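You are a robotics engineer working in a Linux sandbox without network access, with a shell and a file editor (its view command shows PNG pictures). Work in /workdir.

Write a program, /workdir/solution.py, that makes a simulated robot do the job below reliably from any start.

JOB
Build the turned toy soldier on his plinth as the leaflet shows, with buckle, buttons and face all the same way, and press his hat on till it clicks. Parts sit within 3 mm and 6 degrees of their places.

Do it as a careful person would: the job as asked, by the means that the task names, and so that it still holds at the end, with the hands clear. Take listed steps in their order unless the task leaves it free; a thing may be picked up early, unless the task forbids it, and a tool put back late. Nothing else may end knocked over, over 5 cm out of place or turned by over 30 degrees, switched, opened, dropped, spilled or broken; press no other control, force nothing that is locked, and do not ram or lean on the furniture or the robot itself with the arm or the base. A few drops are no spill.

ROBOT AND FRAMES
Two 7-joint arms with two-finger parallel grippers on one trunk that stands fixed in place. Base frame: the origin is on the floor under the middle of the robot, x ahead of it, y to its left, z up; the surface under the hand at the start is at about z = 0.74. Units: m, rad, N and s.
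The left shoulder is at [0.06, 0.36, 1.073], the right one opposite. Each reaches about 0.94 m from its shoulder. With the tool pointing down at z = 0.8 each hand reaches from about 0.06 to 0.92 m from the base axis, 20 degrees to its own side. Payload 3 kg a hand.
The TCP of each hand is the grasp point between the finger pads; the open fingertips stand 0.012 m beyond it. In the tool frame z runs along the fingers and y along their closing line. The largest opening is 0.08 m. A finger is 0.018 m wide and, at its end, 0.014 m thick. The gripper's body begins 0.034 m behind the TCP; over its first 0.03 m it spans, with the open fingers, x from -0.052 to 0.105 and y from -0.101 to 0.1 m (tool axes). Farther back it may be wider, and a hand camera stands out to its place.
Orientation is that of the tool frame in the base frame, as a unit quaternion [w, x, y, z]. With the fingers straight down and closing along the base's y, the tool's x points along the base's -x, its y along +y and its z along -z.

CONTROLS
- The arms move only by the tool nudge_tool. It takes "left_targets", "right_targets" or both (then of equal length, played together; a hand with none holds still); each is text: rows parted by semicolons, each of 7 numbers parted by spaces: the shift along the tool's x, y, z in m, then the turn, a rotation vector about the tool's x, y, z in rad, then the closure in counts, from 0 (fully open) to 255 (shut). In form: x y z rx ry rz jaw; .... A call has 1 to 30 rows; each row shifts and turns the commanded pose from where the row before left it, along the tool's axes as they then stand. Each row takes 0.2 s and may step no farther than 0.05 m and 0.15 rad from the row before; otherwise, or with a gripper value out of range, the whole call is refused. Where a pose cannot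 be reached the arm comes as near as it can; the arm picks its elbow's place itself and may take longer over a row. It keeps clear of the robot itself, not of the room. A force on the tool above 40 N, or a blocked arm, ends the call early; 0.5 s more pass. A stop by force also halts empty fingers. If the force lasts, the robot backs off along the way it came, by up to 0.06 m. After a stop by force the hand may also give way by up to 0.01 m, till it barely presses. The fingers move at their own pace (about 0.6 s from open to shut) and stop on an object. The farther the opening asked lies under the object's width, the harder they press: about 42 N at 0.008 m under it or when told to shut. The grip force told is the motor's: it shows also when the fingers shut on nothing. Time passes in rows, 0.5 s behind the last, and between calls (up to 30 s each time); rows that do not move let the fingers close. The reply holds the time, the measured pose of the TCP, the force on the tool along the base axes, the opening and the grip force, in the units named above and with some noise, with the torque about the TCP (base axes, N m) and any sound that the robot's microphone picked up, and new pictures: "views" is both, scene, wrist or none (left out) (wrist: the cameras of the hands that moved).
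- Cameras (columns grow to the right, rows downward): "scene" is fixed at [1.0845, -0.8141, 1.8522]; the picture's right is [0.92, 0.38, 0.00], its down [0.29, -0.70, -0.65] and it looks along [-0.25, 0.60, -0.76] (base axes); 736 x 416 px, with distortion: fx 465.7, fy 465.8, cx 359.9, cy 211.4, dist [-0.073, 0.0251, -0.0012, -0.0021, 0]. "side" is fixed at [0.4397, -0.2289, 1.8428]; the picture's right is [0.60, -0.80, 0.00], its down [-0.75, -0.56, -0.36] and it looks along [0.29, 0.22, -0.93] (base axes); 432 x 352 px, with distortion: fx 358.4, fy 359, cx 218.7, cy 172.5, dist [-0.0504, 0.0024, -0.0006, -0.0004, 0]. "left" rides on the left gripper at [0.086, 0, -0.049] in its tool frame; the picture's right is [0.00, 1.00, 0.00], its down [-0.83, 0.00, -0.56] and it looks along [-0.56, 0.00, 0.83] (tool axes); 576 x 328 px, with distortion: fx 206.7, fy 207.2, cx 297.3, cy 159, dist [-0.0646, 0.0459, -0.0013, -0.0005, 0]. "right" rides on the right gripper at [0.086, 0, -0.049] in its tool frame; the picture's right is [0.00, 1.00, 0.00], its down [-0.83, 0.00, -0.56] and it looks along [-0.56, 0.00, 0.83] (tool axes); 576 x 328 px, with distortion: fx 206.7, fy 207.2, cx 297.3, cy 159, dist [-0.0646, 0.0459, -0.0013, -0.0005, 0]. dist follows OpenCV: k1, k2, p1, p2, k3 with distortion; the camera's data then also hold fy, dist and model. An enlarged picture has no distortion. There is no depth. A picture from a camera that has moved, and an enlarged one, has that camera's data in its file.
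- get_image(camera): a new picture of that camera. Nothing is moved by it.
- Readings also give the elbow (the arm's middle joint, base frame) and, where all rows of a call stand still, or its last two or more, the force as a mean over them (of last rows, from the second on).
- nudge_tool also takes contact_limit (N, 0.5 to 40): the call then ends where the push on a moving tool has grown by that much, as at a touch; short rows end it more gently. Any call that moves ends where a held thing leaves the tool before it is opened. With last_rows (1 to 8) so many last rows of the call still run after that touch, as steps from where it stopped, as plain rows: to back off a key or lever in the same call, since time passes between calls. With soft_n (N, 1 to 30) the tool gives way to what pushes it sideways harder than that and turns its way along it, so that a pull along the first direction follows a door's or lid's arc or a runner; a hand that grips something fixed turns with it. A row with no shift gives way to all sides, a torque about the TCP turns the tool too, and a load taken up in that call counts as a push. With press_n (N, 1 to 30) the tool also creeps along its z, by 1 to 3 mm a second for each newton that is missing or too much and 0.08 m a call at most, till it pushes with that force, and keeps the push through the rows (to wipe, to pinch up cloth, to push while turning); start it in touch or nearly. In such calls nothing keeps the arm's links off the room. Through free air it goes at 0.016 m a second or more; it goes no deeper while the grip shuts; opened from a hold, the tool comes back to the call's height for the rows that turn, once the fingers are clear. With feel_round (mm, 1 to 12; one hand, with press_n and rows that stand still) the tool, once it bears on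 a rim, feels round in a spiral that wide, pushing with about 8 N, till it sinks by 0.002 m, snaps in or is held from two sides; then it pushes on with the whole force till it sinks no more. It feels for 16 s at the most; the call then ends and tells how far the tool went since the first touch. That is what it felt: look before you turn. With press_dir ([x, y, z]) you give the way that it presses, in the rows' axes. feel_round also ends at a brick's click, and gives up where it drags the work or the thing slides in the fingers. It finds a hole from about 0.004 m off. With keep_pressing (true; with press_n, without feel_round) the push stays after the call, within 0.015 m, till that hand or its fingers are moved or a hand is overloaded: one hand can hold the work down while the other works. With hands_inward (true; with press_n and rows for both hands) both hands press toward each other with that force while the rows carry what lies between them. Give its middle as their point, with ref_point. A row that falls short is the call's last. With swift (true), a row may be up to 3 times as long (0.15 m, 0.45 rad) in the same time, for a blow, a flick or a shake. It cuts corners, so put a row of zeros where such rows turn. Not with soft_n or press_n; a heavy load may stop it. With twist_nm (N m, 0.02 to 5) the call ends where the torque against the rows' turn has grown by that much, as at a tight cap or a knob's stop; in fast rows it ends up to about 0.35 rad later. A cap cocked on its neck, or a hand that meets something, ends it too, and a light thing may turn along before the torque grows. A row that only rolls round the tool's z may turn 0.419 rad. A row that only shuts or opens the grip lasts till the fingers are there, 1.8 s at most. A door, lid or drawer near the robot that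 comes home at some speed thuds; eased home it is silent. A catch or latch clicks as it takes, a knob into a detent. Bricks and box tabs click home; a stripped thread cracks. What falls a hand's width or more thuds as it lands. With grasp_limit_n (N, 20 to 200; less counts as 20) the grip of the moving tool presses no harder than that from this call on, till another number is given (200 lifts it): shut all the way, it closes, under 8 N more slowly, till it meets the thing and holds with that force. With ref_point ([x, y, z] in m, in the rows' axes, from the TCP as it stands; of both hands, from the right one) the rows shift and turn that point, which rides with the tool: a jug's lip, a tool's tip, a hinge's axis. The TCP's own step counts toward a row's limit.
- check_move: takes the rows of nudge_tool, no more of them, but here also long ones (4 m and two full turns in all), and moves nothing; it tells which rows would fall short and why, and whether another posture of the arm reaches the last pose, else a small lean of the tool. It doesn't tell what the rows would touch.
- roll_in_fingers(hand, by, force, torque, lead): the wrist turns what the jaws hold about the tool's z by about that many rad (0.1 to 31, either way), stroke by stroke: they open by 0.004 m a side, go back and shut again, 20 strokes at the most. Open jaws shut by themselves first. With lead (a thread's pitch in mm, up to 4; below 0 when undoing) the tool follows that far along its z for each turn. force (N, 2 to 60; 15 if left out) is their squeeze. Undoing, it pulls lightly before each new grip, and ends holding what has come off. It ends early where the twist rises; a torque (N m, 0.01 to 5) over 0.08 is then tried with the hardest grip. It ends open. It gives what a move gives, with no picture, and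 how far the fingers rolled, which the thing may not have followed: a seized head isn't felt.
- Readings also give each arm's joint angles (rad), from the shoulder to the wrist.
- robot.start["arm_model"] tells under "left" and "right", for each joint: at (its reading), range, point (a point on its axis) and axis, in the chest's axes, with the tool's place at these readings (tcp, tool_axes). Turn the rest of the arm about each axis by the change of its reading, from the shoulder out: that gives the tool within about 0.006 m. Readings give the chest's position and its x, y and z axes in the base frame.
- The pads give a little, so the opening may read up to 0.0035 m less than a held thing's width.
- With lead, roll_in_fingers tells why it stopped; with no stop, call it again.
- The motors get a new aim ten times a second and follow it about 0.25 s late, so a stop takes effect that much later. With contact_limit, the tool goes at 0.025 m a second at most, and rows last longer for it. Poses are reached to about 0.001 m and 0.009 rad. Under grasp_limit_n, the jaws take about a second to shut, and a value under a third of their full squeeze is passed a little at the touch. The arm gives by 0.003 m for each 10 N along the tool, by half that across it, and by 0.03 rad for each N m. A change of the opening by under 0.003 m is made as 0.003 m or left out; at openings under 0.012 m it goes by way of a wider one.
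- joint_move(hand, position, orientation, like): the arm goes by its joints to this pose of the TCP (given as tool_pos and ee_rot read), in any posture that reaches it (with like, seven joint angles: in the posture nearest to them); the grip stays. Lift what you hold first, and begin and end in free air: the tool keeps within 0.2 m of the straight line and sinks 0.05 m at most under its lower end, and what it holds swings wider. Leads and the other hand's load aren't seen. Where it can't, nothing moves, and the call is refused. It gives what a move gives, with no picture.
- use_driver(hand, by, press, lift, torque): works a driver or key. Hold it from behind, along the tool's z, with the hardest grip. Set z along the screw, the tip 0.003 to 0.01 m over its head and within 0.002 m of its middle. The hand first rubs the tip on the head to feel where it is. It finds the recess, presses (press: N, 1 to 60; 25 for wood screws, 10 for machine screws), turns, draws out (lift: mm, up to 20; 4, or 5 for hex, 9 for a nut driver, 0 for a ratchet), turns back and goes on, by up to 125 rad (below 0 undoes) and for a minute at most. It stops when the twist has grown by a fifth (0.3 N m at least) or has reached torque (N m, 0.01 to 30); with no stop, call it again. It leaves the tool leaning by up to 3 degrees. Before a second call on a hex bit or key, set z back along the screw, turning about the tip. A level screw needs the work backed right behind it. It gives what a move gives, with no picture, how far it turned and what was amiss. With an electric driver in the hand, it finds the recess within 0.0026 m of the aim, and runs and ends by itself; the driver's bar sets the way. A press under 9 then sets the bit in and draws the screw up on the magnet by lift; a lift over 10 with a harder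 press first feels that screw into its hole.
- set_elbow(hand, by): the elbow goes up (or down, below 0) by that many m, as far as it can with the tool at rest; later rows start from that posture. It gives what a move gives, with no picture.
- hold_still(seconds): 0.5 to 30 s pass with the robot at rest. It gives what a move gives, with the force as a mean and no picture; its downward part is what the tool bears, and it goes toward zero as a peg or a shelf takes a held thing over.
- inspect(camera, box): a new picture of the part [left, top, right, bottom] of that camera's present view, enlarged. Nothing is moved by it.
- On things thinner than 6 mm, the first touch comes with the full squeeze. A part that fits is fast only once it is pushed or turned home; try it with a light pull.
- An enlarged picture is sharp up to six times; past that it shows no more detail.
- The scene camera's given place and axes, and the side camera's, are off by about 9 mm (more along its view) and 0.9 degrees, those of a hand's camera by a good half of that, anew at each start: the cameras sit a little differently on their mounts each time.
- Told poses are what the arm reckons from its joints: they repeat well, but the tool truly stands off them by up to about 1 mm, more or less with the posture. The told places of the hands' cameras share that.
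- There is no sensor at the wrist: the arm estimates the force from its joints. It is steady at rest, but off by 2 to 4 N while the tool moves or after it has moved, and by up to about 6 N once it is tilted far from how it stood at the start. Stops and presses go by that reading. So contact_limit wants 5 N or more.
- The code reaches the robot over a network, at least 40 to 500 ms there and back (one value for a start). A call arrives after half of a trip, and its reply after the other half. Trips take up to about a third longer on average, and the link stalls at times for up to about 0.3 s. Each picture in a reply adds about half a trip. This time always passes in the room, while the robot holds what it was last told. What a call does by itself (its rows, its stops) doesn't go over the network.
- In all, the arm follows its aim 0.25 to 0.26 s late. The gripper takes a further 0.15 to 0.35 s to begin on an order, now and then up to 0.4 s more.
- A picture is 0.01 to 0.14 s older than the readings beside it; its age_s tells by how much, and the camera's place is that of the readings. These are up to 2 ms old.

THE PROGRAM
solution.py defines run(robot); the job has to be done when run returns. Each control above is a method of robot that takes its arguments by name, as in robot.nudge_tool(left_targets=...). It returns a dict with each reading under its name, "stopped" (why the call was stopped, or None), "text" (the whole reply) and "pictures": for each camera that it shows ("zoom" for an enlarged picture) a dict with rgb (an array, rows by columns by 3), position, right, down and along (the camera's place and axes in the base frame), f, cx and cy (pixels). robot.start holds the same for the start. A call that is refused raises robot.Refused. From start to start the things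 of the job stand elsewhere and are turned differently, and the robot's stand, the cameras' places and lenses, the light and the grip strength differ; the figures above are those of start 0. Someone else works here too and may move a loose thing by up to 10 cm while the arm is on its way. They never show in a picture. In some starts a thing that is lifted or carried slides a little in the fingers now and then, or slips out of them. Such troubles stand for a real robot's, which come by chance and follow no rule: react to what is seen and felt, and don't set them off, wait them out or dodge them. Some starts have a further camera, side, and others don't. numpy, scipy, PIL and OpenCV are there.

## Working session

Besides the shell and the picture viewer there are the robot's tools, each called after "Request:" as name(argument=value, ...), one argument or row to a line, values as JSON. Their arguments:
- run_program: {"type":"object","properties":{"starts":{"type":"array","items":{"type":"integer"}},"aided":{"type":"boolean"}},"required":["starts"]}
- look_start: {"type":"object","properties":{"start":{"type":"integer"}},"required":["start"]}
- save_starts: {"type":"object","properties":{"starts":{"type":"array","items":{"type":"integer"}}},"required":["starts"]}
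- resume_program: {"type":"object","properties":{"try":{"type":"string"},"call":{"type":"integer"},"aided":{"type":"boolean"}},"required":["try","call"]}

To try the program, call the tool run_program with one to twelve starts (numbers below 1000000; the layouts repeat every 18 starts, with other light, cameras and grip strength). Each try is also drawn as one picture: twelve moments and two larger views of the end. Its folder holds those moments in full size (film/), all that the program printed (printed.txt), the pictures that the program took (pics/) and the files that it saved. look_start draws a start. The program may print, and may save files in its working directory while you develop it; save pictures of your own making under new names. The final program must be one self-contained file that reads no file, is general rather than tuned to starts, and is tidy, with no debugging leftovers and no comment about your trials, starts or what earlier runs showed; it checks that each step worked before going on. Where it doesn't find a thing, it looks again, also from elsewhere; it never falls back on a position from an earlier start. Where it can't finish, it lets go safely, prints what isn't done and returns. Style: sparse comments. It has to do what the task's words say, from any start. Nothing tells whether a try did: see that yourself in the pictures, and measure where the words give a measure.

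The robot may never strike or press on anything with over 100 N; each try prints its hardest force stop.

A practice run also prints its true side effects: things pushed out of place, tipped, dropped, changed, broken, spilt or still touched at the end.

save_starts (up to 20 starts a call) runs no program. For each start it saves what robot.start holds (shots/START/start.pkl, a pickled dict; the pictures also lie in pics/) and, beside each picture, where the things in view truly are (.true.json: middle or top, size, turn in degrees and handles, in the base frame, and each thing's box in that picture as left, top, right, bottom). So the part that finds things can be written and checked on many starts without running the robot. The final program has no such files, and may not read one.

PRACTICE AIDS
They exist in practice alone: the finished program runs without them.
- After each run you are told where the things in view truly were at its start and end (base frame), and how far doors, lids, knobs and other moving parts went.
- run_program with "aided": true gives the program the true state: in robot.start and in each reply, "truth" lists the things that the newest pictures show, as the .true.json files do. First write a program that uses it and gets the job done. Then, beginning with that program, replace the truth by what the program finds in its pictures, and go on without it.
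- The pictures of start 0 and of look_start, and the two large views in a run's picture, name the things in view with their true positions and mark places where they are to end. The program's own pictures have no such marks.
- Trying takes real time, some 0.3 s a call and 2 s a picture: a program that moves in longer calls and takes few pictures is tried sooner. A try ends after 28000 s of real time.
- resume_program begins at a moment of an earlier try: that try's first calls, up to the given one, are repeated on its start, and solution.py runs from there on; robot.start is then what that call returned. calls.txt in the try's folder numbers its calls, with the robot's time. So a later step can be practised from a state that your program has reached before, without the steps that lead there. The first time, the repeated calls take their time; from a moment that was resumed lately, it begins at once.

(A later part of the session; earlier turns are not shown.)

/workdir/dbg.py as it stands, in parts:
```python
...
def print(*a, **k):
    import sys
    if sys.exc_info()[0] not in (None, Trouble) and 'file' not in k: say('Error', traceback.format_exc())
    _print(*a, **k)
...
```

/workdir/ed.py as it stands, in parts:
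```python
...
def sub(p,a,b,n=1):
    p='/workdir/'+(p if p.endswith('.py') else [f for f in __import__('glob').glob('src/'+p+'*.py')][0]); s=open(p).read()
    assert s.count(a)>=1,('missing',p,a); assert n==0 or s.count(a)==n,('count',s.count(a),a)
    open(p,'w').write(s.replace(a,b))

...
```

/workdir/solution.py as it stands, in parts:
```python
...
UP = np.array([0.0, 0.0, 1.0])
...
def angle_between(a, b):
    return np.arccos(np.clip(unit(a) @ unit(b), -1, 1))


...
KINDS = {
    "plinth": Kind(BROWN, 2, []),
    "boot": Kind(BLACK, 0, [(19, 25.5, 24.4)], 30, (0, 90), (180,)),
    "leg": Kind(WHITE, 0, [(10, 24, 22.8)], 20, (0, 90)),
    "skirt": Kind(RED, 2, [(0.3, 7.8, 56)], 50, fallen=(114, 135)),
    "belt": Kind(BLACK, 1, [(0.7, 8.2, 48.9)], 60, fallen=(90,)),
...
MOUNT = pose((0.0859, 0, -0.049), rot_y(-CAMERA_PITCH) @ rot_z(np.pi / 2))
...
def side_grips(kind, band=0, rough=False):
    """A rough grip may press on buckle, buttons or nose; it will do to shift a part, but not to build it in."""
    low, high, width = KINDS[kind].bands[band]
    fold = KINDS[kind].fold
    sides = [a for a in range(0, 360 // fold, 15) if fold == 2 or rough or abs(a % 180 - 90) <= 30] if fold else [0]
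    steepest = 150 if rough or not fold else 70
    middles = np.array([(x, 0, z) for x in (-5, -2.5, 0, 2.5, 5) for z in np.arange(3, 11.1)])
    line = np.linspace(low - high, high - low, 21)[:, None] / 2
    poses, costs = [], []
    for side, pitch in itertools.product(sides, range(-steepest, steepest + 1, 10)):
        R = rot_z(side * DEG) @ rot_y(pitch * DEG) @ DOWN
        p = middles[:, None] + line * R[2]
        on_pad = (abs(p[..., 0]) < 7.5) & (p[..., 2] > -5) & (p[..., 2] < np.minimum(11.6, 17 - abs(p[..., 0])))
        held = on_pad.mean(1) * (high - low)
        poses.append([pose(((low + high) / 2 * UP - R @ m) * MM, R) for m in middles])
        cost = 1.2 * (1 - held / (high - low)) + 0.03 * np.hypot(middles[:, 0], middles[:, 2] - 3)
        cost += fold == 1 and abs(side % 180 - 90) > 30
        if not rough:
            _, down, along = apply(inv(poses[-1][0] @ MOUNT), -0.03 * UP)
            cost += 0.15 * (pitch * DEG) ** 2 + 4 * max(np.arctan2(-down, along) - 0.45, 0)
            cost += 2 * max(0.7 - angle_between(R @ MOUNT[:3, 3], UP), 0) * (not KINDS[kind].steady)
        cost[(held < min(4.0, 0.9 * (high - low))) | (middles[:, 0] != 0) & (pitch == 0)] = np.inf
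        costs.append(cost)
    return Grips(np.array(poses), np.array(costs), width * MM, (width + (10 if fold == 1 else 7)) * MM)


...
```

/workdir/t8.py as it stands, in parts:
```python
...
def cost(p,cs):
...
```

```bash
cd /workdir && cat src/h_job.py
```

```text
# ---------------------------------------------------------------- the job

def measure(thing, views, doubt, slack=0.2 * MM, axes=np.eye(3), first=2.0):
    """Fits the thing's outline closely; gives its pose and the share of the outline that was found."""
    reaches = np.array([first, 1.2, 0.8, 0.5, 0.4]) * MM
    return fit([thing.shape] * len(views), thing.T, views, doubt, reaches, slack, axes)


def nudged(thing, views, extent, axes=np.eye(3), step=0.001):
    """The thing, shifted to where its outline agrees best with the views."""
    shifts = lattice(extent, step) @ axes.T
    score = likeness(thing.shape, thing.T, views, 0.8 * step, shifts, 120 if thing.kind in KINDS else 400)
    return Thing(thing.kind, shifted(thing.T, shifts[(score - 5 * np.linalg.norm(shifts, axis=1)).argmax()]), shape=thing.shape)


def in_sight(thing, view):
    return len(outline(view, thing.shape, thing.T, 200)[0]) > 30


def surprise(thing, T):
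    """How much more of its outline must be found before such a slide of the thing is believed."""
    shift, turn = apply(T, thing.shape.middle) - thing.middle, rotvec((inv(thing.T) @ T)[:3, :3])
    return (shift @ shift) / 0.03 ** 2 + (turn @ turn) / (80 * DEG) ** 2


def measure_held(held, view, usual):
    """Measures a load; where less than the usual share is found, tries how it may have slid or turned in the fingers."""
    axes, pivot = view.tool[:3, :3], view.tool[:3, 3]
    T, share = measure(held, [view], [0.0004, 0.0003, 0.0004, 0.015, 0.012, 0.015], 0.02 * MM, axes, 1.5)
    start, needed = held.T, share + 0.06
    for _ in range(3 if share < 0.9 * usual else 0):
        for turn in TURNS_IN_HAND:
            guess = nudged(Thing(held.kind, turned_about(start, pivot, rot(axes @ turn))), [view], (0.01, 0, 0.01), axes)
            other, more = measure(guess, [view], [0.003, 0.0004, 0.003, 0.03, 0.1, 0.03], 0.02 * MM, axes)
            if more - surprise(held, other) > needed:
                T, share, needed = other, more, more - surprise(held, other) + 0.01
        if T is start or share > min(0.6, 0.9 * usual):
            break
        start = T
    start, needed = T, share + 0.05
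    for spin in (4, -4, 9, -9, 14, -14) if KINDS[held.kind].fold and share < 0.85 else ():
        guess = Thing(held.kind, start @ pose(R=rot_z(spin * DEG)))
        other, more = measure(guess, [view], [0.001, 0.0003, 0.001, 0.03, 0.03, 0.06], 0.02 * MM, axes, 1.5)
        if more > needed:
            T, share, needed = other, more, more
    return T, share


def measure_spin(thing, views):
    """How far a part with a front has turned about its own axis, and whether the views show that front."""
    guess = Thing(thing.kind, best_spin(thing.kind, thing.T, views))
    guess.T = measure(guess, views, [0.001] * 3 + [0.01, 0.01, 0.06], first=1.5)[0]
    return heading((inv(thing.T) @ guess.T)[:3, 0]), front_shows(guess, views)


def seat_error(thing, seat):
    """How far the part is from its seat: sideways, in height, and in its turn."""
    off = inv(seat) @ thing.T
    turn = np.arccos(np.clip(abs(off[2, 2]), 0, 1))
    if KINDS[thing.kind].fold:
        turn = min(np.linalg.norm(rotvec((inv(T) @ thing.T)[:3, :3])) for T in spins(thing.kind, seat))
    shift = apply(off, thing.shape.middle) - thing.shape.middle
    return np.hypot(*shift[:2]), shift[2], turn


class Job:
    def __init__(self, robot):
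        self.room, self.tried = Room(), []
        self.hands = [Hand(robot, name, self.room) for name in ("left", "right")]
        self.done, self.surveys, self.presses, self.looks = 0, 0, 0, 0
        self.clicked, self.facing, self.doubtful = False, False, False

    def use(self, hand):
        for other in self.hands:
            if other is not hand:
                other.park()

    def stack(self):
        return [t for t in self.room.things if t.built]

    def built(self, kind):
        return next(t for t in self.stack() if t.kind == kind)

    def loose(self):
        return [t for t in self.room.things if t.kind in KINDS and not t.built]

    def seat(self, step):
        T = self.built(step.guide).T @ pose(np.array(step.seat) * MM)
        if step.kind == "head":  # the play of the pegs lets the shoulders stand a little askew to the buckle
            T[:3, :3] = squared(T[:3, :3] + self.built("belt").T[:3, :3])
        return T

    def nearest_hand(self, thing):
        return min(self.hands, key=lambda hand: np.linalg.norm(hand.chain.shoulder - thing.middle))

    def builder(self, hand):
        """This hand if the plinth lies within its easy reach, else the nearer one."""
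        plinth = self.built("plinth")
        return hand if np.linalg.norm((hand.chain.shoulder - plinth.middle)[:2]) < 0.78 else self.nearest_hand(plinth)

    # ---- looking over the table

    def prepare(self):
        for hand, other in zip(self.hands, self.hands[::-1]):
            hand.park()
            other.partner = arm_balls(hand.chain, hand.q[None])[0][0]
        for hand in self.hands:
            self.use(hand)
            self.calibrate(hand)

    def calibrate(self, hand):
        """Finds how the camera sits on the hand, from its view of the fingers."""
        hand.travel(hand.viewpoint(np.array([0.55, 0.2 * hand.side, 1.05]), 0.0, 0.0, 0.05))
        views, widths = [], []
        for width, sides in ((0.016, (0,)), (WIDEST, SIDES)):
            hand.open_to(width)
            for side in sides:
                views.append(hand.snap(apply(hand.tcp, [0, side * (width / 2 + 0.012), -0.003]), 0.026))
                widths.append(hand.width)
        hand.mount, share = true_mount(views, widths)
        if share < 0.5:
            raise Trouble(f"the {hand.name} camera does not show the fingers well")

    def scan(self):
        """Enlarged and whole pictures of the table, each time from other places."""
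        x, z, lean, aside = STATIONS[self.surveys % len(STATIONS)]
        self.surveys += 1
        tiles, wides = [], []
        for hand in sorted(self.hands, key=lambda h: h.parked):
            self.use(hand)
            hand.open_to(WIDEST)
            for y, columns in ((0.11 + aside, (0,)), (0.33, SIDES)):
                hand.travel(hand.viewpoint(np.array([x, y * hand.side, z]), 0.0, 0.0, lean * DEG))
                if not self.stack():
                    wides.append(hand.picture(skip=self.room.things))
                    hand.wood = wides[-1].wood = table_tint(wides[-1]) if hand.wood is None else hand.wood
                for column, top in itertools.product(columns, (4, 108)):
                    left = hand.lens["cx"] + 95 * column - 112
                    tiles.append(hand.picture([left, top, left + 224, top + 127], self.room.things))
        return tiles, wides

    def survey(self):
        """Finds the table, the leaflet and the boards; gives the views to look for the parts in."""
        room, (tiles, wides) = self.room, self.scan()
        if wides:
            room.top = find_top(wides)
            room.wall, room.brink = room.top[:, 1].max() - 0.012, room.top[:, 1].min() - 0.1
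            room.things = [refitted(find_leaflet(wides), tiles)]
        boards = [refitted(t, tiles) for t in room.things + find_boards(wides or tiles) if t.kind in FLAT]
        best = {t.kind: t for t in sorted(boards, key=lambda t: t.score)}
        room.things = [t for t in room.things if t.kind not in FLAT] + list(best.values())
        for view in tiles:
            view.blockers += room.blockers(self.stack() + self.loose())
        return tiles

    def find_plinth(self, views):
        room, stack = self.room, self.stack()
        if stack and still_there(as_one(stack), views):
            return
        room.things = [t for t in room.things if not t.built]
        missing = ["plinth"]
        find_parts(views, room, missing)
        found = None if missing else room.things.pop()
        room.things += stack
        if found is None:
            raise Trouble("the plinth is not to be seen")
        place = np.r_[found.T[:2, 3], TABLE]
        if not stack:
            yaw = heading(found.T[:3, 0]) + np.pi * (found.T[0, 1] < 0)
            room.things.append(Thing("plinth", pose(place, rot_z(yaw)), built=True, berth=0.0))
            return
        whole, near = as_one(stack), views_of(place + 0.05 * UP, 0.03, views)
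        turns = [pose(place, rot_z(yaw * DEG)) @ pose(-stack[0].T[:3, 3]) for yaw in range(-180, 180, 10)]
        shifts = lattice((0.004,) * 3, 0.002)
        scores = [likeness(whole.shape, T, near, 1.5 * MM, shifts, 500).max() + 0.01 * T[0, 0] for T in turns]
        self.shift_stack(turns[np.argmax(scores)])

    def check_stack(self):
        """Looks at the built parts from the top down, and forgets those that have come off."""
        hand, stack = self.nearest_hand(self.built("plinth")), self.stack()
        self.use(hand)
        for done in range(self.done, -1, -1):
            part, views = stack[done], []
            for _ in range(2):
                views.append(hand.look_at(part, views, (45, 58), skip=stack))
                seen = [view.behind(stack[:done]) for view in views]
                if likeness(part.shape, part.T, seen, 1.5 * MM, lattice((0.006, 0.006, 0.003), 0.0015)).max() > 0.25:
                    self.room.things = [t for t in self.room.things if t not in stack[done + 1:]]
                    self.done = done
                    return
        raise Trouble("the plinth is not to be seen")

    def take_stock(self, views):
        """Forgets the parts that are no longer where they were, and looks for all that are missing."""
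        wanted = [step.kind for step in STEPS[self.done:]]
        for thing in self.loose():
            if thing.kind in wanted and (thing.T[2, 3] > TABLE + 0.03 or still_there(thing, views)):
                wanted.remove(thing.kind)
            else:
                self.room.things.remove(thing)
        find_parts(views, self.room, wanted, fallen=self.surveys > 1)
        if self.surveys > 1 and wanted:
            find_parts(views, self.room, wanted, anyhow=True)

    def shift_stack(self, change):
        for thing in self.stack():
            thing.T = change @ thing.T

    def locate_stack(self, views, shown, extent, extra=(), least=0.35):
        """Moves the built parts, as one piece, to where the views have those shown; tells whether they were found."""
        whole = nudged(as_one(self.stack() + list(extra), shown), views, extent)
        change, share = measure(whole, views, [0.003, 0.003, 0.001, 0.002, 0.002, 0.04], 0.1 * MM)
        if share > least:
            self.shift_stack(change)
        return share > least

    # ---- taking a part

    def study(self, hand, thing):
        """Looks closely at a loose part, and at those beside it, from several sides."""
        self.use(hand)
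        hand.open_to(WIDEST)
        views, wides = [], []
        racks = [t for t in self.room.things if t.kind == "head board" and RACK.distance(apply(inv(t.T), thing.middle)) < 0.06]
        others = {t: [] for t in self.loose() if t is not thing and t.berth > 0.001
                  and np.linalg.norm(t.middle - thing.middle) < t.shape.size + thing.shape.size + 0.025}
        for front in (False, False, True, False, True)[:5 if KINDS[thing.kind].fold == 1 else 2]:
            views.append(hand.look_at(thing, views, front=front))
            found = pin_down(thing, views)
            if found.score < 0.25:
                self.room.things.remove(thing)
                raise Trouble(f"the {thing.kind} is not where it was")
            thing.T, thing.score, thing.berth = found.T, found.score, 0.001
            for other, seen in others.items():
                seen.append(hand.snap(other.middle, other.shape.size + 0.012, [other]))
            wides += [hand.snap(thing.middle, 0.08, racks) for _ in racks]
            if front and front_shows(thing, views):
                break
        for board in racks:
            found = refitted(board, wides)
            board.T = found.T if found.score > 0.45 else board.T
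        for other, seen in others.items():
            found = pin_down(other, seen)
            if found.score > 0.4:
                other.T, other.berth = found.T, 0.001
        for t in (thing, *others):
            sunk = self.room.gap(apply(t.T, t.shape.edges[:, :3]), [u for u in self.room.things if u.kind not in FLAT]).min()
            t.T = shifted(t.T, -sunk * UP * (abs(sunk) < 0.003))

    def grasp(self, thing, plan):
        hand = plan.hand
        self.use(hand)
        self.tried = [thing.T @ plan.take, plan.end @ plan.grip]
        hand.opening = plan.opening
        hand.open_to(plan.opening)
        hand.travel(backed(thing.T @ plan.take, 0.05), plan.postures[0])
        views = []
        for close in (False, True):
            if close:
                self.close_in(hand, thing.T @ plan.take)
            view = hand.snap(thing.middle, thing.shape.size + 0.006, [thing])
            if in_sight(thing, view):
                views.append(view)
                T, share = measure(thing, views, [0.001] * 3 + [0.01] * 3, 0.1 * MM)
                if share < 0.4:
                    T, share = measure(nudged(thing, views, (0.004, 0.004, 0)), views, [0.001] * 3 + [0.02] * 3, 0.1 * MM)
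                if min(share, measure(Thing(thing.kind, T), [view], [0.0005] * 3 + [0.005] * 3)[1]) < 0.4:
                    raise Trouble(f"the {thing.kind} has moved")
                thing.T = T
        lying = inv(hand.tcp) @ thing.T @ plan.take @ inv(plan.grip)
        hand.open_to(0.0, grasp_limit_n=SQUEEZE)
        if not -0.005 < hand.width - plan.grips.width < 0.003 + (plan.opening - plan.grips.opening):
            raise Trouble(f"the fingers missed the {thing.kind}")
        self.room.things.remove(thing)
        hand.load = Thing(thing.kind, inv(plan.grip) if plan.rough else centred(lying, plan.grip), score=0.0)
        hand.held, hand.opening, hand.snapped = hand.width, plan.grips.opening, False

    def close_in(self, hand, goal):
        """The last stretch toward a part, with a light touch."""
        hand.move(backed(goal, 0.02), step=0.005, contact_limit=9)
        hand.home_in(backed(goal, 0.02))
        stopped = hand.glide(shifted(backed(goal, 0.006), hand.aim[:3, 3] - hand.tcp[:3, 3]), step=0.003, contact_limit=7)
        if not stopped:
            stopped = hand.glide(shifted(hand.aim, goal[:3, 3] - hand.tcp[:3, 3]), step=0.0012, contact_limit=7)
        if stopped and np.linalg.norm(goal[:3, 3] - hand.tcp[:3, 3]) > 0.003:
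            raise Trouble(stopped)
        if stopped:
            hand.move(shifted(hand.aim, 0.0005 * UP))

    def lift(self, hand):
        hand.move(shifted(hand.aim, 0.008 * UP), step=0.002)
        hand.move(shifted(hand.aim, 0.022 * UP), step=0.008)

    def check_hold(self, hand):
        """Measures how the load sits in the fingers, which may have changed."""
        load = hand.load
        view = hand.snap(apply(hand.tcp, load.middle), load.shape.size + 0.006, [load])
< truncated lines 298-299 >
... * hand.held:
            raise Trouble(f"the {load.kind} is no longer between the fingers")
        if in_sight(held, view):
            T, share = measure_held(held, view, load.score or 1.0)
            if share < 0.35:
                raise Trouble(f"the {load.kind} does not sit in the fingers as it should")
            load.T, load.score = inv(view.tool) @ T, max(share, load.score)

    # ---- setting a part down

    def let_go(self, hand):
        thing = Thing(hand.load.kind, hand.tcp @ hand.load.T, berth=0.001)
        hand.load = None
        hand.open_to(hand.opening)
        self.room.things.append(thing)
        hand.back_off()
        return thing

    def set_down(self, plan):
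        hand, end = plan.hand, plan.end @ plan.grip
        hand.travel(shifted(end, 0.03 * UP), plan.postures[1])
        if hand.glide(shifted(end, 0.012 * UP), step=0.004, contact_limit=8) or hand.glide(end, step=0.0015, contact_limit=6):
            hand.move(shifted(hand.aim, 0.0005 * UP))
        self.let_go(hand).berth = 0.004

    def shift(self, thing):
        """Moves a part that cannot be built in as it lies, or else one that is in the way of it."""
        beside = sorted(self.loose(), key=lambda t: np.linalg.norm(t.middle - thing.middle))
        leaflet = next(t for t in self.room.things if t.kind == "leaflet")
        for part in [t for t in beside if np.linalg.norm(t.middle - thing.middle) < 0.12]:
            hand = self.nearest_hand(part)
            if part is not thing:
                self.study(hand, part)
            plan = plan_shift(hand, part, self.builder(hand))
            if not plan and leaflet.shape.distance(apply(inv(leaflet.T), part.middle)) < 0.1:
                leaflet.berth = 0.002
                plan = plan_shift(hand, part, self.builder(hand))
            if plan:
                self.grasp(part, plan)
                self.lift(hand)
                return self.set_down(plan)
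        raise Trouble(f"no way to take the {thing.kind}")

    # ---- building a part in

    def over_seat(self, plan, step, height):
        """The tool's pose that has the load so high over its seat."""
        seat = self.seat(step)
        end = min(spins(step.kind, seat, 360), key=lambda T: np.linalg.norm(T[:3, :3] - plan.end[:3, :3]))
        return shifted(end, height * UP) @ inv(plan.hand.load.T)

    def height(self, plan, step):
        return (plan.hand.tcp - self.over_seat(plan, step, 0.0))[2, 3]

    def lower(self, plan, step, height, stride, force):
        """Lowers the load to that height over its seat; tells whether it met something on the way."""
        hand = plan.hand
        goal = shifted(hand.aim, (height - self.height(plan, step)) * UP)
        stopped = hand.glide(goal, step=stride, contact_limit=force)
        return bool(stopped)

    def keep_to(self, plan, step):
        """The plan, or a new one if the load has slid in the fingers."""
        hand = plan.hand
        self.check_hold(hand)
        slide = plan.grip @ hand.load.T
        if np.linalg.norm(slide[:3, 3]) > 0.003 or np.linalg.norm(rotvec(slide[:3, :3])) > 4 * DEG:
            plan = plan_onward(hand, partial(seatings, step, self.seat(step)), step.depth * MM + 0.015)
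        if plan is None:
            raise Trouble(f"the {step.kind} has slid in the fingers")
        return plan

    def locate_guide(self, hand, step, above):
        """Measures the part that guides the load, from places near the tool's pose above it."""
        mouth, views = self.seat(step)[:3, 3] + step.depth * MM * UP, []
        for tool in side_views(hand, above, mouth):
            hand.move(shifted(above, 0.03 * UP), tool)
            views.append(hand.snap(mouth - 0.012 * UP, 0.04, self.stack()))
        if not (self.locate_stack(views, self.stack(), (0.01, 0.01, 0.002), least=0.27)
                and self.locate_stack(views, [self.built(step.guide)], (0, 0, 0))):
            self.doubtful = True
            raise Trouble(f"the {step.guide} is not where it was")

    def start_on(self, plan, step, aim):
        """Tries to start the load on its pegs or in its hole, aiming by so much along and across the fingers."""
        hand, depth = plan.hand, step.depth * MM
        aside = rot_z(heading(hand.tcp[:3, 1]) - np.pi / 2)[:, :2] @ aim
        hand.home_in(shifted(self.over_seat(plan, step, depth + 0.002), aside), hand.load.T[:3, 3])
        for _ in range(4):
            before = self.height(plan, step)
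            self.lower(plan, step, depth - 0.006, 0.001, 6)
            if self.height(plan, step) < depth - 0.004 or self.height(plan, step) > before - 0.0007:
                break
        return self.height(plan, step) < depth - 0.004

    def push_home(self, plan, step):
        """Lowers the load to its seat; tells whether it truly went along."""
        hand, drop = plan.hand, max(plan.end[2, 3] - self.seat(step)[2, 3], 0.0008)
        for _ in range(3):
            if self.height(plan, step) < drop + 0.0008 or not self.lower(plan, step, drop, 0.002, 8):
                break
        self.check_hold(hand)
        _, high, turn = seat_error(Thing(step.kind, hand.tcp @ hand.load.T), self.seat(step))
        return high < step.depth * MM - 0.004 and turn < 15 * DEG

    def press(self, plan, step):
        hand = plan.hand
        for force in (16, 26, 36):
            if not hand.snapped:
                self.lower(plan, step, -0.013, 0.001, force)
        self.presses, self.clicked = self.presses + 1, self.clicked or hand.snapped
        hand.move(shifted(hand.tcp, 0.0003 * UP), step=0.002)

    def build_in(self, plan, step):
        """Brings the load over its place, measures both, and lowers it in; gives the plan that it kept to."""
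        hand, depth = plan.hand, step.depth * MM
        plan = self.keep_to(plan, step)
        for aim in AIMS:
            hand.travel(self.over_seat(plan, step, depth + 0.016), plan.postures[1])
            self.locate_guide(hand, step, self.over_seat(plan, step, depth + 0.016))
            hand.move(*(self.over_seat(plan, step, depth + h) for h in (0.04, 0.008)), step=0.012)
            plan, before = self.keep_to(plan, step), plan
            above = self.over_seat(plan, step, depth + 0.008)
            if np.linalg.norm(rotvec((inv(hand.tcp) @ above)[:3, :3])) < 12 * DEG:
                if plan is not before:
                    hand.move(above, step=0.003)
                if self.start_on(plan, step, aim) and self.push_home(plan, step):
                    return plan
            hand.move(shifted(hand.aim, max(depth + 0.016 - self.height(plan, step), 0.014) * UP), step=0.004)
            plan = self.keep_to(plan, step)
        raise Trouble(f"the {step.kind} does not go in")

    def check_seat(self, hand, step, thing):
        """Looks whether the part sits in its place and counts it as built if so; forgets it if it is not there."""
        self.use(hand)
        hand.open_to(WIDEST)
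        views, below, located = [], [], False
        for extent in ((0.001, 0.001, 0.006), (0.008, 0.008, step.depth * MM / 2 + 0.004)):
            thing.T = self.seat(step)
            views.append(hand.look_at(thing, views, (45, 58), KINDS[step.kind].fold == 1, self.stack()))
            below.append(hand.snap(thing.T[:3, 3] - 0.02 * UP, 0.06, self.stack() + [thing]))
            located = self.locate_stack(views + below, self.stack(), (0.006, 0.006, 0), [thing])
            seen = [view.behind(self.stack()) for view in views]
            guess = Thing(step.kind, shifted(self.seat(step), (extent[2] - 0.004) * UP))
            thing.T, share = measure(nudged(guess, seen, extent), seen, [extent[0], extent[0], 0.003, 0.02, 0.02, 0.1])
            if KINDS[step.kind].fold == 1:
                spin, shown = measure_spin(thing, seen)
                thing.T = thing.T @ pose(R=rot_z(spin if shown else np.pi))
            aside, high, turn = seat_error(thing, self.seat(step))
            pressed = step.kind != "hat" or self.clicked or self.presses > 2
            straight = turn < (20 if step.kind == "head" else 4) * DEG  # the face is set right once the hat is on
            if located and pressed and straight and share > 0.4 and aside < 0.0025 and abs(high) < 0.0018:
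                spin = heading((inv(self.seat(step)) @ thing.T)[:3, 0]) * (KINDS[step.kind].fold > 0)
                thing.T, thing.built, thing.berth = self.seat(step) @ pose(R=rot_z(spin)), True, 0.0
                self.done += 1
                return
        if not located:
            raise Trouble("the plinth is not where it was")
        if share < 0.45:
            mouth = self.seat(step)[:3, 3] + step.depth * MM * UP
            askew = search(step.kind, mouth, seen, ANY_TILT, mouth[2] - TABLE - np.array([0, 0.006, 0.012, 0.02]))
            thing.T = askew.T
            if askew.score < 0.4:
                self.room.things.remove(thing)

    # ---- turning the face to the front

    def face_error(self, hand):
        """How far the face is turned from buckle and buttons."""
        belt, chest, head = (self.built(kind) for kind in ("belt", "chest", "head"))
        self.use(hand)
        hand.open_to(WIDEST)
        head.T = self.seat(STEPS[-4])
        face = hand.look_at(head, [], (58, 70), True, self.stack())
        body = hand.snap(apply(chest.T, (0, -0.015, 0.01)), 0.035, self.stack())
        if not self.locate_stack([face, body], self.stack(), (0.006, 0.006, 0)):
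            raise Trouble("the plinth is not where it was")
        for part, view in ((belt, body), (chest, body), (head, face)):
            spin, shown = measure_spin(part, [view.behind(t for t in self.stack() if t is not part)])
            if not shown:
                raise Trouble(f"the {part.kind} does not show its front")
            part.T = part.T @ pose(R=rot_z(spin))
        return wrap(heading(head.T[:3, 0]) - heading(belt.T[:3, 0] + chest.T[:3, 0]))

    def turn_hat(self, hand, angle):
        hat = self.built("hat")
        plan = plan_move(hand, hat, side_grips("hat"), partial(seatings, STEPS[-2], hat.T), 0.01)
        if plan is None:
            raise Trouble("no way to take the hat")
        self.grasp(hat, plan)
        self.shift_stack(pose(hat.T[:3, 3] - self.seat(STEPS[-2])[:3, 3]))
        hat.T, hand.load = self.seat(STEPS[-2]), None
        self.room.things.append(hat)
        hand.move(turned_about(hand.aim, hat.middle, rot_z(angle)))
        hand.open_to(hand.opening)
        hand.back_off()

    def face_front(self):
        """The head turns freely on its peg, and may have done so under the hat."""
        hand = self.nearest_hand(self.built("plinth"))
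        while self.looks < 6 and not self.facing:
            self.looks += 1
            error = self.face_error(hand)
            self.facing = abs(error) < min(2 + 0.5 * self.looks, 4) * DEG
            if not self.facing:
                self.turn_hat(hand, np.clip(-error, -30 * DEG, 30 * DEG))

    # ---- the steps

    def do_step(self, step):
        if step.kind == "plume":
            self.face_front()
        seat = self.seat(step)
        parts = [t for t in self.loose() if t.kind == step.kind]
        if not parts:
            raise Trouble(f"no {step.kind} is to be seen")
        thing = min(parts, key=lambda t: np.linalg.norm(t.middle - seat[:3, 3]))
        hand = self.nearest_hand(thing)
        builder = self.builder(hand)
        aside, high, turn = seat_error(thing, seat)
        started = aside < 0.003 and high < step.depth * MM - 0.002 and turn < 10 * DEG
        if not started:
            self.study(hand, thing)
        plan = plan_step(hand, thing, step, seat)
        if builder is not hand and (plan is None or plan.cost > 2):
            plan = min(filter(None, (plan, plan_step(builder, thing, step, seat))), key=lambda p: p.cost, default=None)
        if plan is None:
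            return self.shift(thing)
        self.grasp(thing, plan)
        hand = plan.hand
        if started:
            held = hand.tcp @ hand.load.T
            plan.end = shifted(min(spins(step.kind, seat, 360), key=lambda T: np.linalg.norm(T - held)), MM * UP)
            hand.move(self.over_seat(plan, step, high + 0.0005), step=0.002)
            self.push_home(plan, step)
        else:
            self.lift(hand)
            plan = self.build_in(plan, step)
        if step.kind == "hat":
            self.press(plan, step)
        self.check_seat(hand, step, self.let_go(hand))

    def free_hands(self):
        for hand in self.hands:
            if not hand.parked:
                hand.withdraw()
            if hand.load:
                    self.check_hold(hand)
                self.set_down(plan_unload(hand, self.builder(hand)))

    def regain(self):
        """After a mishap: frees the hands and finds out anew where everything is."""
        self.free_hands()
        if not self.stack():
            self.prepare()
        views = self.survey()
        self.find_plinth(views)
        if self.doubtful:
            self.check_stack()
        step, self.doubtful = STEPS[self.done], False
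        offered = [t for t in self.loose() if t.kind == step.kind and t.T[2, 3] > TABLE + 0.015
                   and np.linalg.norm((t.middle - self.seat(step)[:3, 3])[:2]) < 0.012]
        self.room.things = [t for t in self.room.things if t not in offered]
        self.take_stock(views)
        if offered or sum(t.kind == step.kind for t in self.loose()) < sum(s.kind == step.kind for s in STEPS[self.done:]):
            self.room.things.append(Thing(step.kind, self.seat(step)))
            self.check_seat(self.nearest_hand(self.built("plinth")), step, self.room.things[-1])

    def build(self):
        unsure, tries, furthest = True, 0, 0
        while self.done < len(STEPS) and tries < MOST_TRIES:
            done, self.tried = self.done, []
            try:
                if unsure:
                    self.regain()
                unsure = False
                if self.done == done:
                    self.do_step(STEPS[done])
            except Exception as trouble:
                print(f"Looking again: {trouble}")
                unsure = True
            tries, self.room.mishaps = (0, []) if self.done > furthest else (tries + 1, self.room.mishaps + self.tried)
            furthest = max(furthest, self.done)

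    def leave(self):
        for _ in range(3):
                self.free_hands()
                for hand in self.hands:
                    hand.park()
                return
        print("The hands could not be taken clear.")


def run(robot):
    job = Job(robot)
    job.build()
    job.leave()
    if job.presses and not job.clicked:
        print("The hat did not click.")
    if job.looks and not job.facing:
        print("The face may not look the way of buckle and buttons.")
    if job.done < len(STEPS):
        print("Not built in:", ", ".join(step.kind for step in STEPS[job.done:]))
```

```bash
cd /workdir && cat src/b_const.py | head -150; cat ed.py; cat mk.sh; cat sm.sh
```

```text
# ---------------------------------------------------------------- the toy and its surroundings

# A part's frame has its origin in the middle of its underside; the soldier faces along -y.
SIDES = (1, -1)
BRAIDS = ((24.9, 7.9), (25.75, 17.5), (26.3, 27.3))
SHAPES = {
    "plinth": Shape([turned(BROWN, (54.8, 0), (54.9, 8.3), (52.6, 10.2), (50.5, 15.3), (45.7, 21.3))]
                    + [peg(13.5 * s, 0, 4, 21.3, 93.8) for s in SIDES]),
    "boot": Shape([turned(BLACK, (11.3, 0), (12.1, 0.6), (12.1, 6.1), (10.4, 10.4), (11, 21.7, GOLD), (12.2, 22),
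                          (12.2, 25.5), (11.5, 26.1, BLACK), (11.49, 26.11))], hole(0, 0, 26.1, 5.4)),
    "leg": Shape([turned(WHITE, (9.75, 0), (10.42, 0.6), (11.25, 10.2), (11.42, 17), (11.25, 23.8), (10.42, 33.4),
                         (9.75, 34))],
                 hole(0, 0, 34, 5.4)),
    "skirt": Shape([turned(GOLD, (27.9, 0), (27.95, 2.6, RED), (28, 7.8), (24.05, 17.7))]
                   + [peg(0, 12 * s, 3, 17.7, 38.7) for s in SIDES], hole(13.5, 0, 17.7, 4.4) + hole(-13.5, 0, 17.7, 4.4)),
    "belt": Shape([turned(BLACK, (23.5, 0), (24.35, 0.7), (24.45, 8.2), (23.65, 9)),
                   box((-7, -25.7, 0.7), (7, -23.4, 8.3), GOLD)], hole(0, 12, 9, 3.4) + hole(0, -12, 9, 3.4)),
    "chest": Shape([turned(RED, (23.4, 0), (24.5, 7.9), (25.7, 20), (26.1, 31.7), (25.6, 37.3), (22.7, 41.6))]
                   + [peg(12 * s, 0, 3, 41.6, 50.2) for s in SIDES]
                   + [turned(GOLD, (2.95, r - 1.5), (2.95, r + 0.2), (2, r + 1.6), (1, r + 2.1), at=(0, 0, z), sides=16,
                             turn=rot_z(22 * s * DEG) @ rot_x(np.pi / 2)) for s in SIDES for r, z in BRAIDS]
                   + [turned(WHITE, (1.4, -8), (1.4, 8), at=(0, 0.85 - r, z), sides=16, turn=rot_y(np.pi / 2))
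                      for r, z in BRAIDS]),
    "yoke": Shape([turned(BLUE, (13.9, 0), (14, 9), core=(34.7, 0)), peg(0, 0, 4, 9, 23, 1.2)],
                  [mark for s in SIDES for mark in hole(12 * s, 0, 9, 3.35) + hole(36.5 * s, 0, 9, 6.8)]),
    "arm": Shape([turned(WHITE, (6.35, 10.3), (6.35, 15.9, RED), (6.35, 59.7), sides=32),
                  turned(GOLD, (10.45, 59.7), (10.45, 68.1), (7.2, 72.2), sides=32), ball((0, 0, 5.8), 5.85, SKIN)]),
    "head": Shape([turned(GOLD, (16.9, 0), (17, 3.4, SKIN), (19, 6.9), (19.6, 18), (18.85, 33.4)), peg(0, 0, 4, 33.4, 49.4, 1.2),
                   turned(SKIN, (2.8, 18.5), (2.3, 22.3), (1.2, 23.6), at=(0, 0, 20.5), sides=16, turn=rot_x(np.pi / 2))],
                  [mark for s in SIDES for mark in (daub(6.4 * s, -18.5, 24.3, 2.7, WHITE),
                                                    daub(6.4 * s, -18.6, 24.3, 1.6, BLACK), daub(11 * s, -16.4, 18, 3, RED))]),
    "brim": Shape([turned(BLACK, (25.15, 0), (25.9, 0.8), (25.9, 3.9), (24.9, 4.9))], hole(0, 0, 4.9, 5.4)),
    "hat": Shape([turned(GOLD, (19.1, 0), (19.1, 5.6), (18.7, 5.95, BLUE), (21.2, 32.6), (20.4, 33.4))], hole(0, 0, 33.4, 4.2)),
    "plume": Shape([turned(WHITE, (5.5, 14.5), (7.85, 20.6), (7.9, 28), (5.9, 34.3), (3.2, 37.2), (1.8, 38.5), sides=24),
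                    turned(GOLD, (5.8, 11.4), (5.8, 14.5), sides=24), turned(DOWEL, (2.1, 0), (3, 0.6), (3, 11.4), sides=16)]),
    "body board": Shape([box((-129.7, -124.7, 0), (129.7, 124.7, 8.5), WOOD), box((-126, -121, 8.5), (126, 121, 9), MAT)]),
    "head board": Shape([box((-139.7, -134.7, 0), (139.7, 134.7, 8.5), WOOD), box((-136, -131, 8.5), (136, 131, 9), MAT),
                         box((79, -10, 9), (111, 110, 37), DOWEL), box((81, -89, 9), (109, -61, 21), DOWEL),
                         turned(DOWEL, (14.2, 9), (14.2, 16), at=(-75, -85, 0), sides=24)]),
    "leaflet": Shape([turned(WHITE, (0.01, -3), (0.01, 0), at=(84, 0, 124), core=(150, 212), sides=4, turn=rot_y(-56 * DEG))]),
}


@dataclass
class Kind:
    paint: int
    fold: int  # in how many turns about its axis it looks the same; 0 for all
    bands: list  # from and to which height the fingers may take it, and its width there; the first is for building
    steady: float = 0  # the tilt from which it surely falls back upright; all tilts are in degrees
    tilts: tuple = (0,)  # as it is laid out
    fallen: tuple = ()


KINDS = {
    "plinth": Kind(BROWN, 2, []),
    "boot": Kind(BLACK, 0, [(19, 25.5, 24.4)], 30, (0, 90), (180,)),
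    "leg": Kind(WHITE, 0, [(10, 24, 22.8)], 20, (0, 90)),
    "skirt": Kind(RED, 2, [(0.3, 7.8, 56)], 50, fallen=(114, 135)),
    "belt": Kind(BLACK, 1, [(0.7, 8.2, 48.9)], 60, fallen=(90,)),
    "chest": Kind(RED, 1, [(22, 37, 52.2)], 30, fallen=(86, 156)),
    "yoke": Kind(BLUE, 2, [(12.5, 21.8, 8)], 50, fallen=(90, 129)),
    "arm": Kind(RED, 0, [(59.7, 68.1, 20.9), (38, 50, 12.7), (26, 38, 12.7), (14, 26, 12.7), (4, 8, 11.7)],
                0, (85,), (180,)),
    "head": Kind(SKIN, 1, [(11, 28, 39.2)], 30, fallen=(89, 135)),
    "brim": Kind(BLACK, 0, [(0.8, 3.9, 51.8)], 60),
    "hat": Kind(BLUE, 0, [(26, 32.6, 42.4)], 30, fallen=(87, 180)),
    "plume": Kind(WHITE, 0, [(20.6, 28, 15.8)], 0, (0, 85)),
}
LOOKALIKES = (("plinth",), ("skirt", "chest"), ("yoke", "hat"), ("brim", "belt"), ("head",), ("arm",), ("boot",),
              ("leg", "plume"))


@dataclass
class Step:
    """A part, the part whose pegs or hole guide it, its seat on that part, and the way in to the seat (mm)."""
    kind: str
    guide: str
    seat: tuple
    depth: float


STEPS = ([Step("boot", "plinth", (13.5 * s, 0, 21.3), 72.5) for s in SIDES]
         + [Step("leg", "plinth", (13.5 * s, 0, 47.4), 46.4) for s in SIDES]
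         + [Step("skirt", "plinth", (0, 0, 81.4), 12.4), Step("belt", "skirt", (0, 0, 17.7), 21),
            Step("chest", "skirt", (0, 0, 27.1), 11.6), Step("yoke", "chest", (0, 0, 41.8), 8.4)]
         + [Step("arm", "yoke", (36.5 * s, 0, -50.7), 59.7) for s in SIDES]
         + [Step("head", "yoke", (0, 0, 9.6), 13.4), Step("brim", "head", (0, 0, 33.7), 15.7),
            Step("hat", "head", (0, 0, 39.3), 10.1), Step("plume", "hat", (0, 0, 22), 11.4)])

TABLE = 0.74
TABLE_FRONT = 0.5
WIDEST = 0.08
CLEARANCE = 0.0012
ELBOW_STRAIGHTEST = 0.45
DOWN = np.diag([-1.0, 1.0, -1.0])
CAMERA_PITCH = 0.598
MOUNT = pose((0.0859, 0, -0.049), rot_y(-CAMERA_PITCH) @ rot_z(np.pi / 2))
SQUEEZE = 35
MOST_TRIES = 14
ANY_TILT = range(0, 181, 20)
TURNS_IN_HAND = np.array([(0, 0, 0)] + [s * np.array(turn) for s in SIDES for turn in (
    (0, 6, 0), (0, 13, 0), (0, 22, 0), (5, 0, 0), (12, 0, 0), (0, 0, 5), (0, 0, 12))]) * DEG
AIMS = np.array([(0, 0), (0, 0), (1.2, 0), (-1.2, 0), (0, 1.2), (0, -1.2)]) * MM
STATIONS = ((0.58, 1.13, 27, 0.0), (0.65, 1.14, 19, 0.05), (0.52, 1.14, 34, -0.04))
RACK = Shape(SHAPES["head board"].solids[2:4])
FLAT = ("body board", "head board")

# The straight edges of a finger that its camera sees, from the pad's face, in mm.
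FINGER_EDGES = np.array([(8.63, 14.42, 7, 8.77, 14.44, -4.5), (8.72, 9.52, 7.5, 8.92, 9.45, -4.5),
                         (7.77, 13, 10.32, 7.28, 1, 10.44), (-8.43, 7, -6.08, -6.97, 1.3, -6.67),
                         (7.5, 8.08, -6.21, -7, 8.09, -6.23), (9.06, 16.08, -6.96, 10.42, 24.22, -21.09),
                         (10.4, 25.39, -23.44, 10.46, 25.38, -29.94)]) * MM

# For each paint, beside the table's wood: coolness, pinkness and log brightness, then their spreads.
PAINTS = np.array([(0, 0, 0, 0.04, 0.025, 0.4), (0.51, 0.03, -0.3, 0.04, 0.025, 0.35), (-0.65, 1.05, -0.5, 0.3, 0.25, 0.5),
                   (1.15, 0.28, -0.55, 0.3, 0.1, 0.5), (-0.55, -0.5, -0.15, 0.3, 0.22, 0.5), (0.42, 0.09, 0.35, 0.08, 0.035, 0.4),
                   (0.5, 0.14, -0.8, 0.06, 0.04, 0.55), (0.08, 0.1, 0.2, 0.09, 0.035, 0.45), (-0.04, 0, -0.2, 0.12, 0.06, 0.5),
                   (-0.02, 0.15, -0.6, 0.13, 0.04, 0.35)], np.float32)
import sys
def sub(p,a,b,n=1):
    p='/workdir/'+(p if p.endswith('.py') else [f for f in __import__('glob').glob('src/'+p+'*.py')][0]); s=open(p).read()
    assert s.count(a)>=1,('missing',p,a); assert n==0 or s.count(a)==n,('count',s.count(a),a)
    open(p,'w').write(s.replace(a,b))

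def cut(p,a,b,new):
    import glob
    f=glob.glob('/workdir/src/'+p+'*.py')[0]; s=open(f).read(); assert s.count(a)==1,(a,s.count(a)); i=s.index(a); j=s.index(b,i) if b else len(s)
    open(f,'w').write(s[:i]+new+s[j:])
#!/bin/bash
cd /workdir; for f in src/*.py; do cat $f; echo; echo; done > solution.py; [ "$1" = final ] || cat dbg.py >> solution.py; python3 -m py_compile solution.py
#!/bin/bash
# summary of runs
for d in runs/$1_start*; do echo "== $d $(tail -1 $d/printed.txt)"; grep "TEXT\|REFUSED\|ASTRAY\|STOP\|TROUBLE\|ONWARD\|Error\|PLAN.*\(None\|True\|cost [2-9]\)" $d/log.txt | sed 's/stopped in row//; s/(left hand)//; s/(right hand)//; s/: the force on the tool changed.*/ touch/; s/toolz.*//' | cut -c1-100 | tr -s ' ' | tr '\n' '|'; echo; done
```

```bash
cd /workdir && cp -r src bak/src052 && cat > /tmp/e.py <<'EOF'
from ed import *
sub('g_', """            cost += 2 * max(0.7 - angle_between(R @ MOUNT[:3, 3], UP), 0) * (not KINDS[kind].steady)
""", """        if not rough and not KINDS[kind].steady:  # seen end on, a slim part does not show how it leans in the fingers
            sight = angle_between(R @ MOUNT[:3, 3], UP)
            cost += 2 * max(0.7 - sight, 0) if sight > 0.3 else np.inf
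""")
EOF
python3 - < /tmp/e.py && ./mk.sh final && diff bak/final052.py solution.py; cat > /tmp/t.py <<'EOF'
import importlib.util, numpy as np
def load(p, n):
    s = importlib.util.spec_from_file_location(n, p); m = importlib.util.module_from_spec(s)
    import sys; sys.modules[n] = m; s.loader.exec_module(m); return m
a = load('/workdir/bak/final052.py', 'a'); b = load('/workdir/solution.py', 'b')
for k in a.KINDS:
    if k == 'plinth': continue
    for rough in (False, True):
        ga, gb = a.side_grips(k, 0, rough), b.side_grips(k, 0, rough)
        fa, fb = np.isfinite(ga.cost).any(1), np.isfinite(gb.cost).any(1)
        same = np.allclose(ga.cost[fb][np.isfinite(gb.cost[fb])], gb.cost[fb][np.isfinite(gb.cost[fb])])
        if (fa != fb).any() or not same:
            print(k, rough, same, 'dropped pitches', np.arange(-150, 151, 10)[fa != fb], 'kept', np.arange(-150, 151, 10)[fb])
EOF
python3 /tmp/t.py; ls shots | head -50 | tr '\n' ' '; ls *.py | tr '\n' ' '
```

```text
1372c1372,1374
<             cost += 2 * max(0.7 - angle_between(R @ MOUNT[:3, 3], UP), 0) * (not KINDS[kind].steady)
---
>         if not rough and not KINDS[kind].steady:  # seen end on, a slim part does not show how it leans in the fingers
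>             sight = angle_between(R @ MOUNT[:3, 3], UP)
>             cost += 2 * max(0.7 - sight, 0) if sight > 0.3 else np.inf
arm False True dropped pitches [50 60 70] kept [-150 -140 -130 -120 -110 -100  -90  -80  -70  -60  -50  -40  -30  -20
  -10    0   10   20   30   40   80   90  100  110  120  130  140  150]
plume False True dropped pitches [50 60 70] kept [-150 -140 -130 -120 -110 -100  -90  -80  -70  -60  -50  -40  -30  -20
  -10    0   10   20   30   40   80   90  100  110  120  130  140  150]
0 1 10 11 12 120 121 122 123 124 125 126 127 128 129 13 130 131 132 133 134 135 136 137 14 15 16 17 2 3 4 5 5000 5001 5002 5003 5004 5005 5006 5007 5008 5009 5010 5011 5012 5013 5014 5015 5016 5017 ba.py base.py dbg.py dev.py ed.py f0.py f1.py fr.py fs.py ft.py ident0.py ident1.py k0.py leg.py lv.py mont.py ortho.py pd.py pm.py pm2.py pt.py pt2.py r1.py rs.py shapes0.py show1.py solution.py t1.py t10.py t11.py t12.py t13.py t133.py t14.py t146.py t147.py t15.py t16.py t163.py t17.py t170.py t18.py t19.py t2.py t20.py t3.py t4.py t5.py t6.py t7.py t8.py t9.py t_119.py t_depth.py t_ev.py t_ev2.py t_face9.py t_face92.py t_front.py t_front2.py t_held.py t_last.py t_scan.py t_spin.py t_spin2.py t_spin3.py t_spin4.py t_spin42.py t_there.py tab.py 
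```

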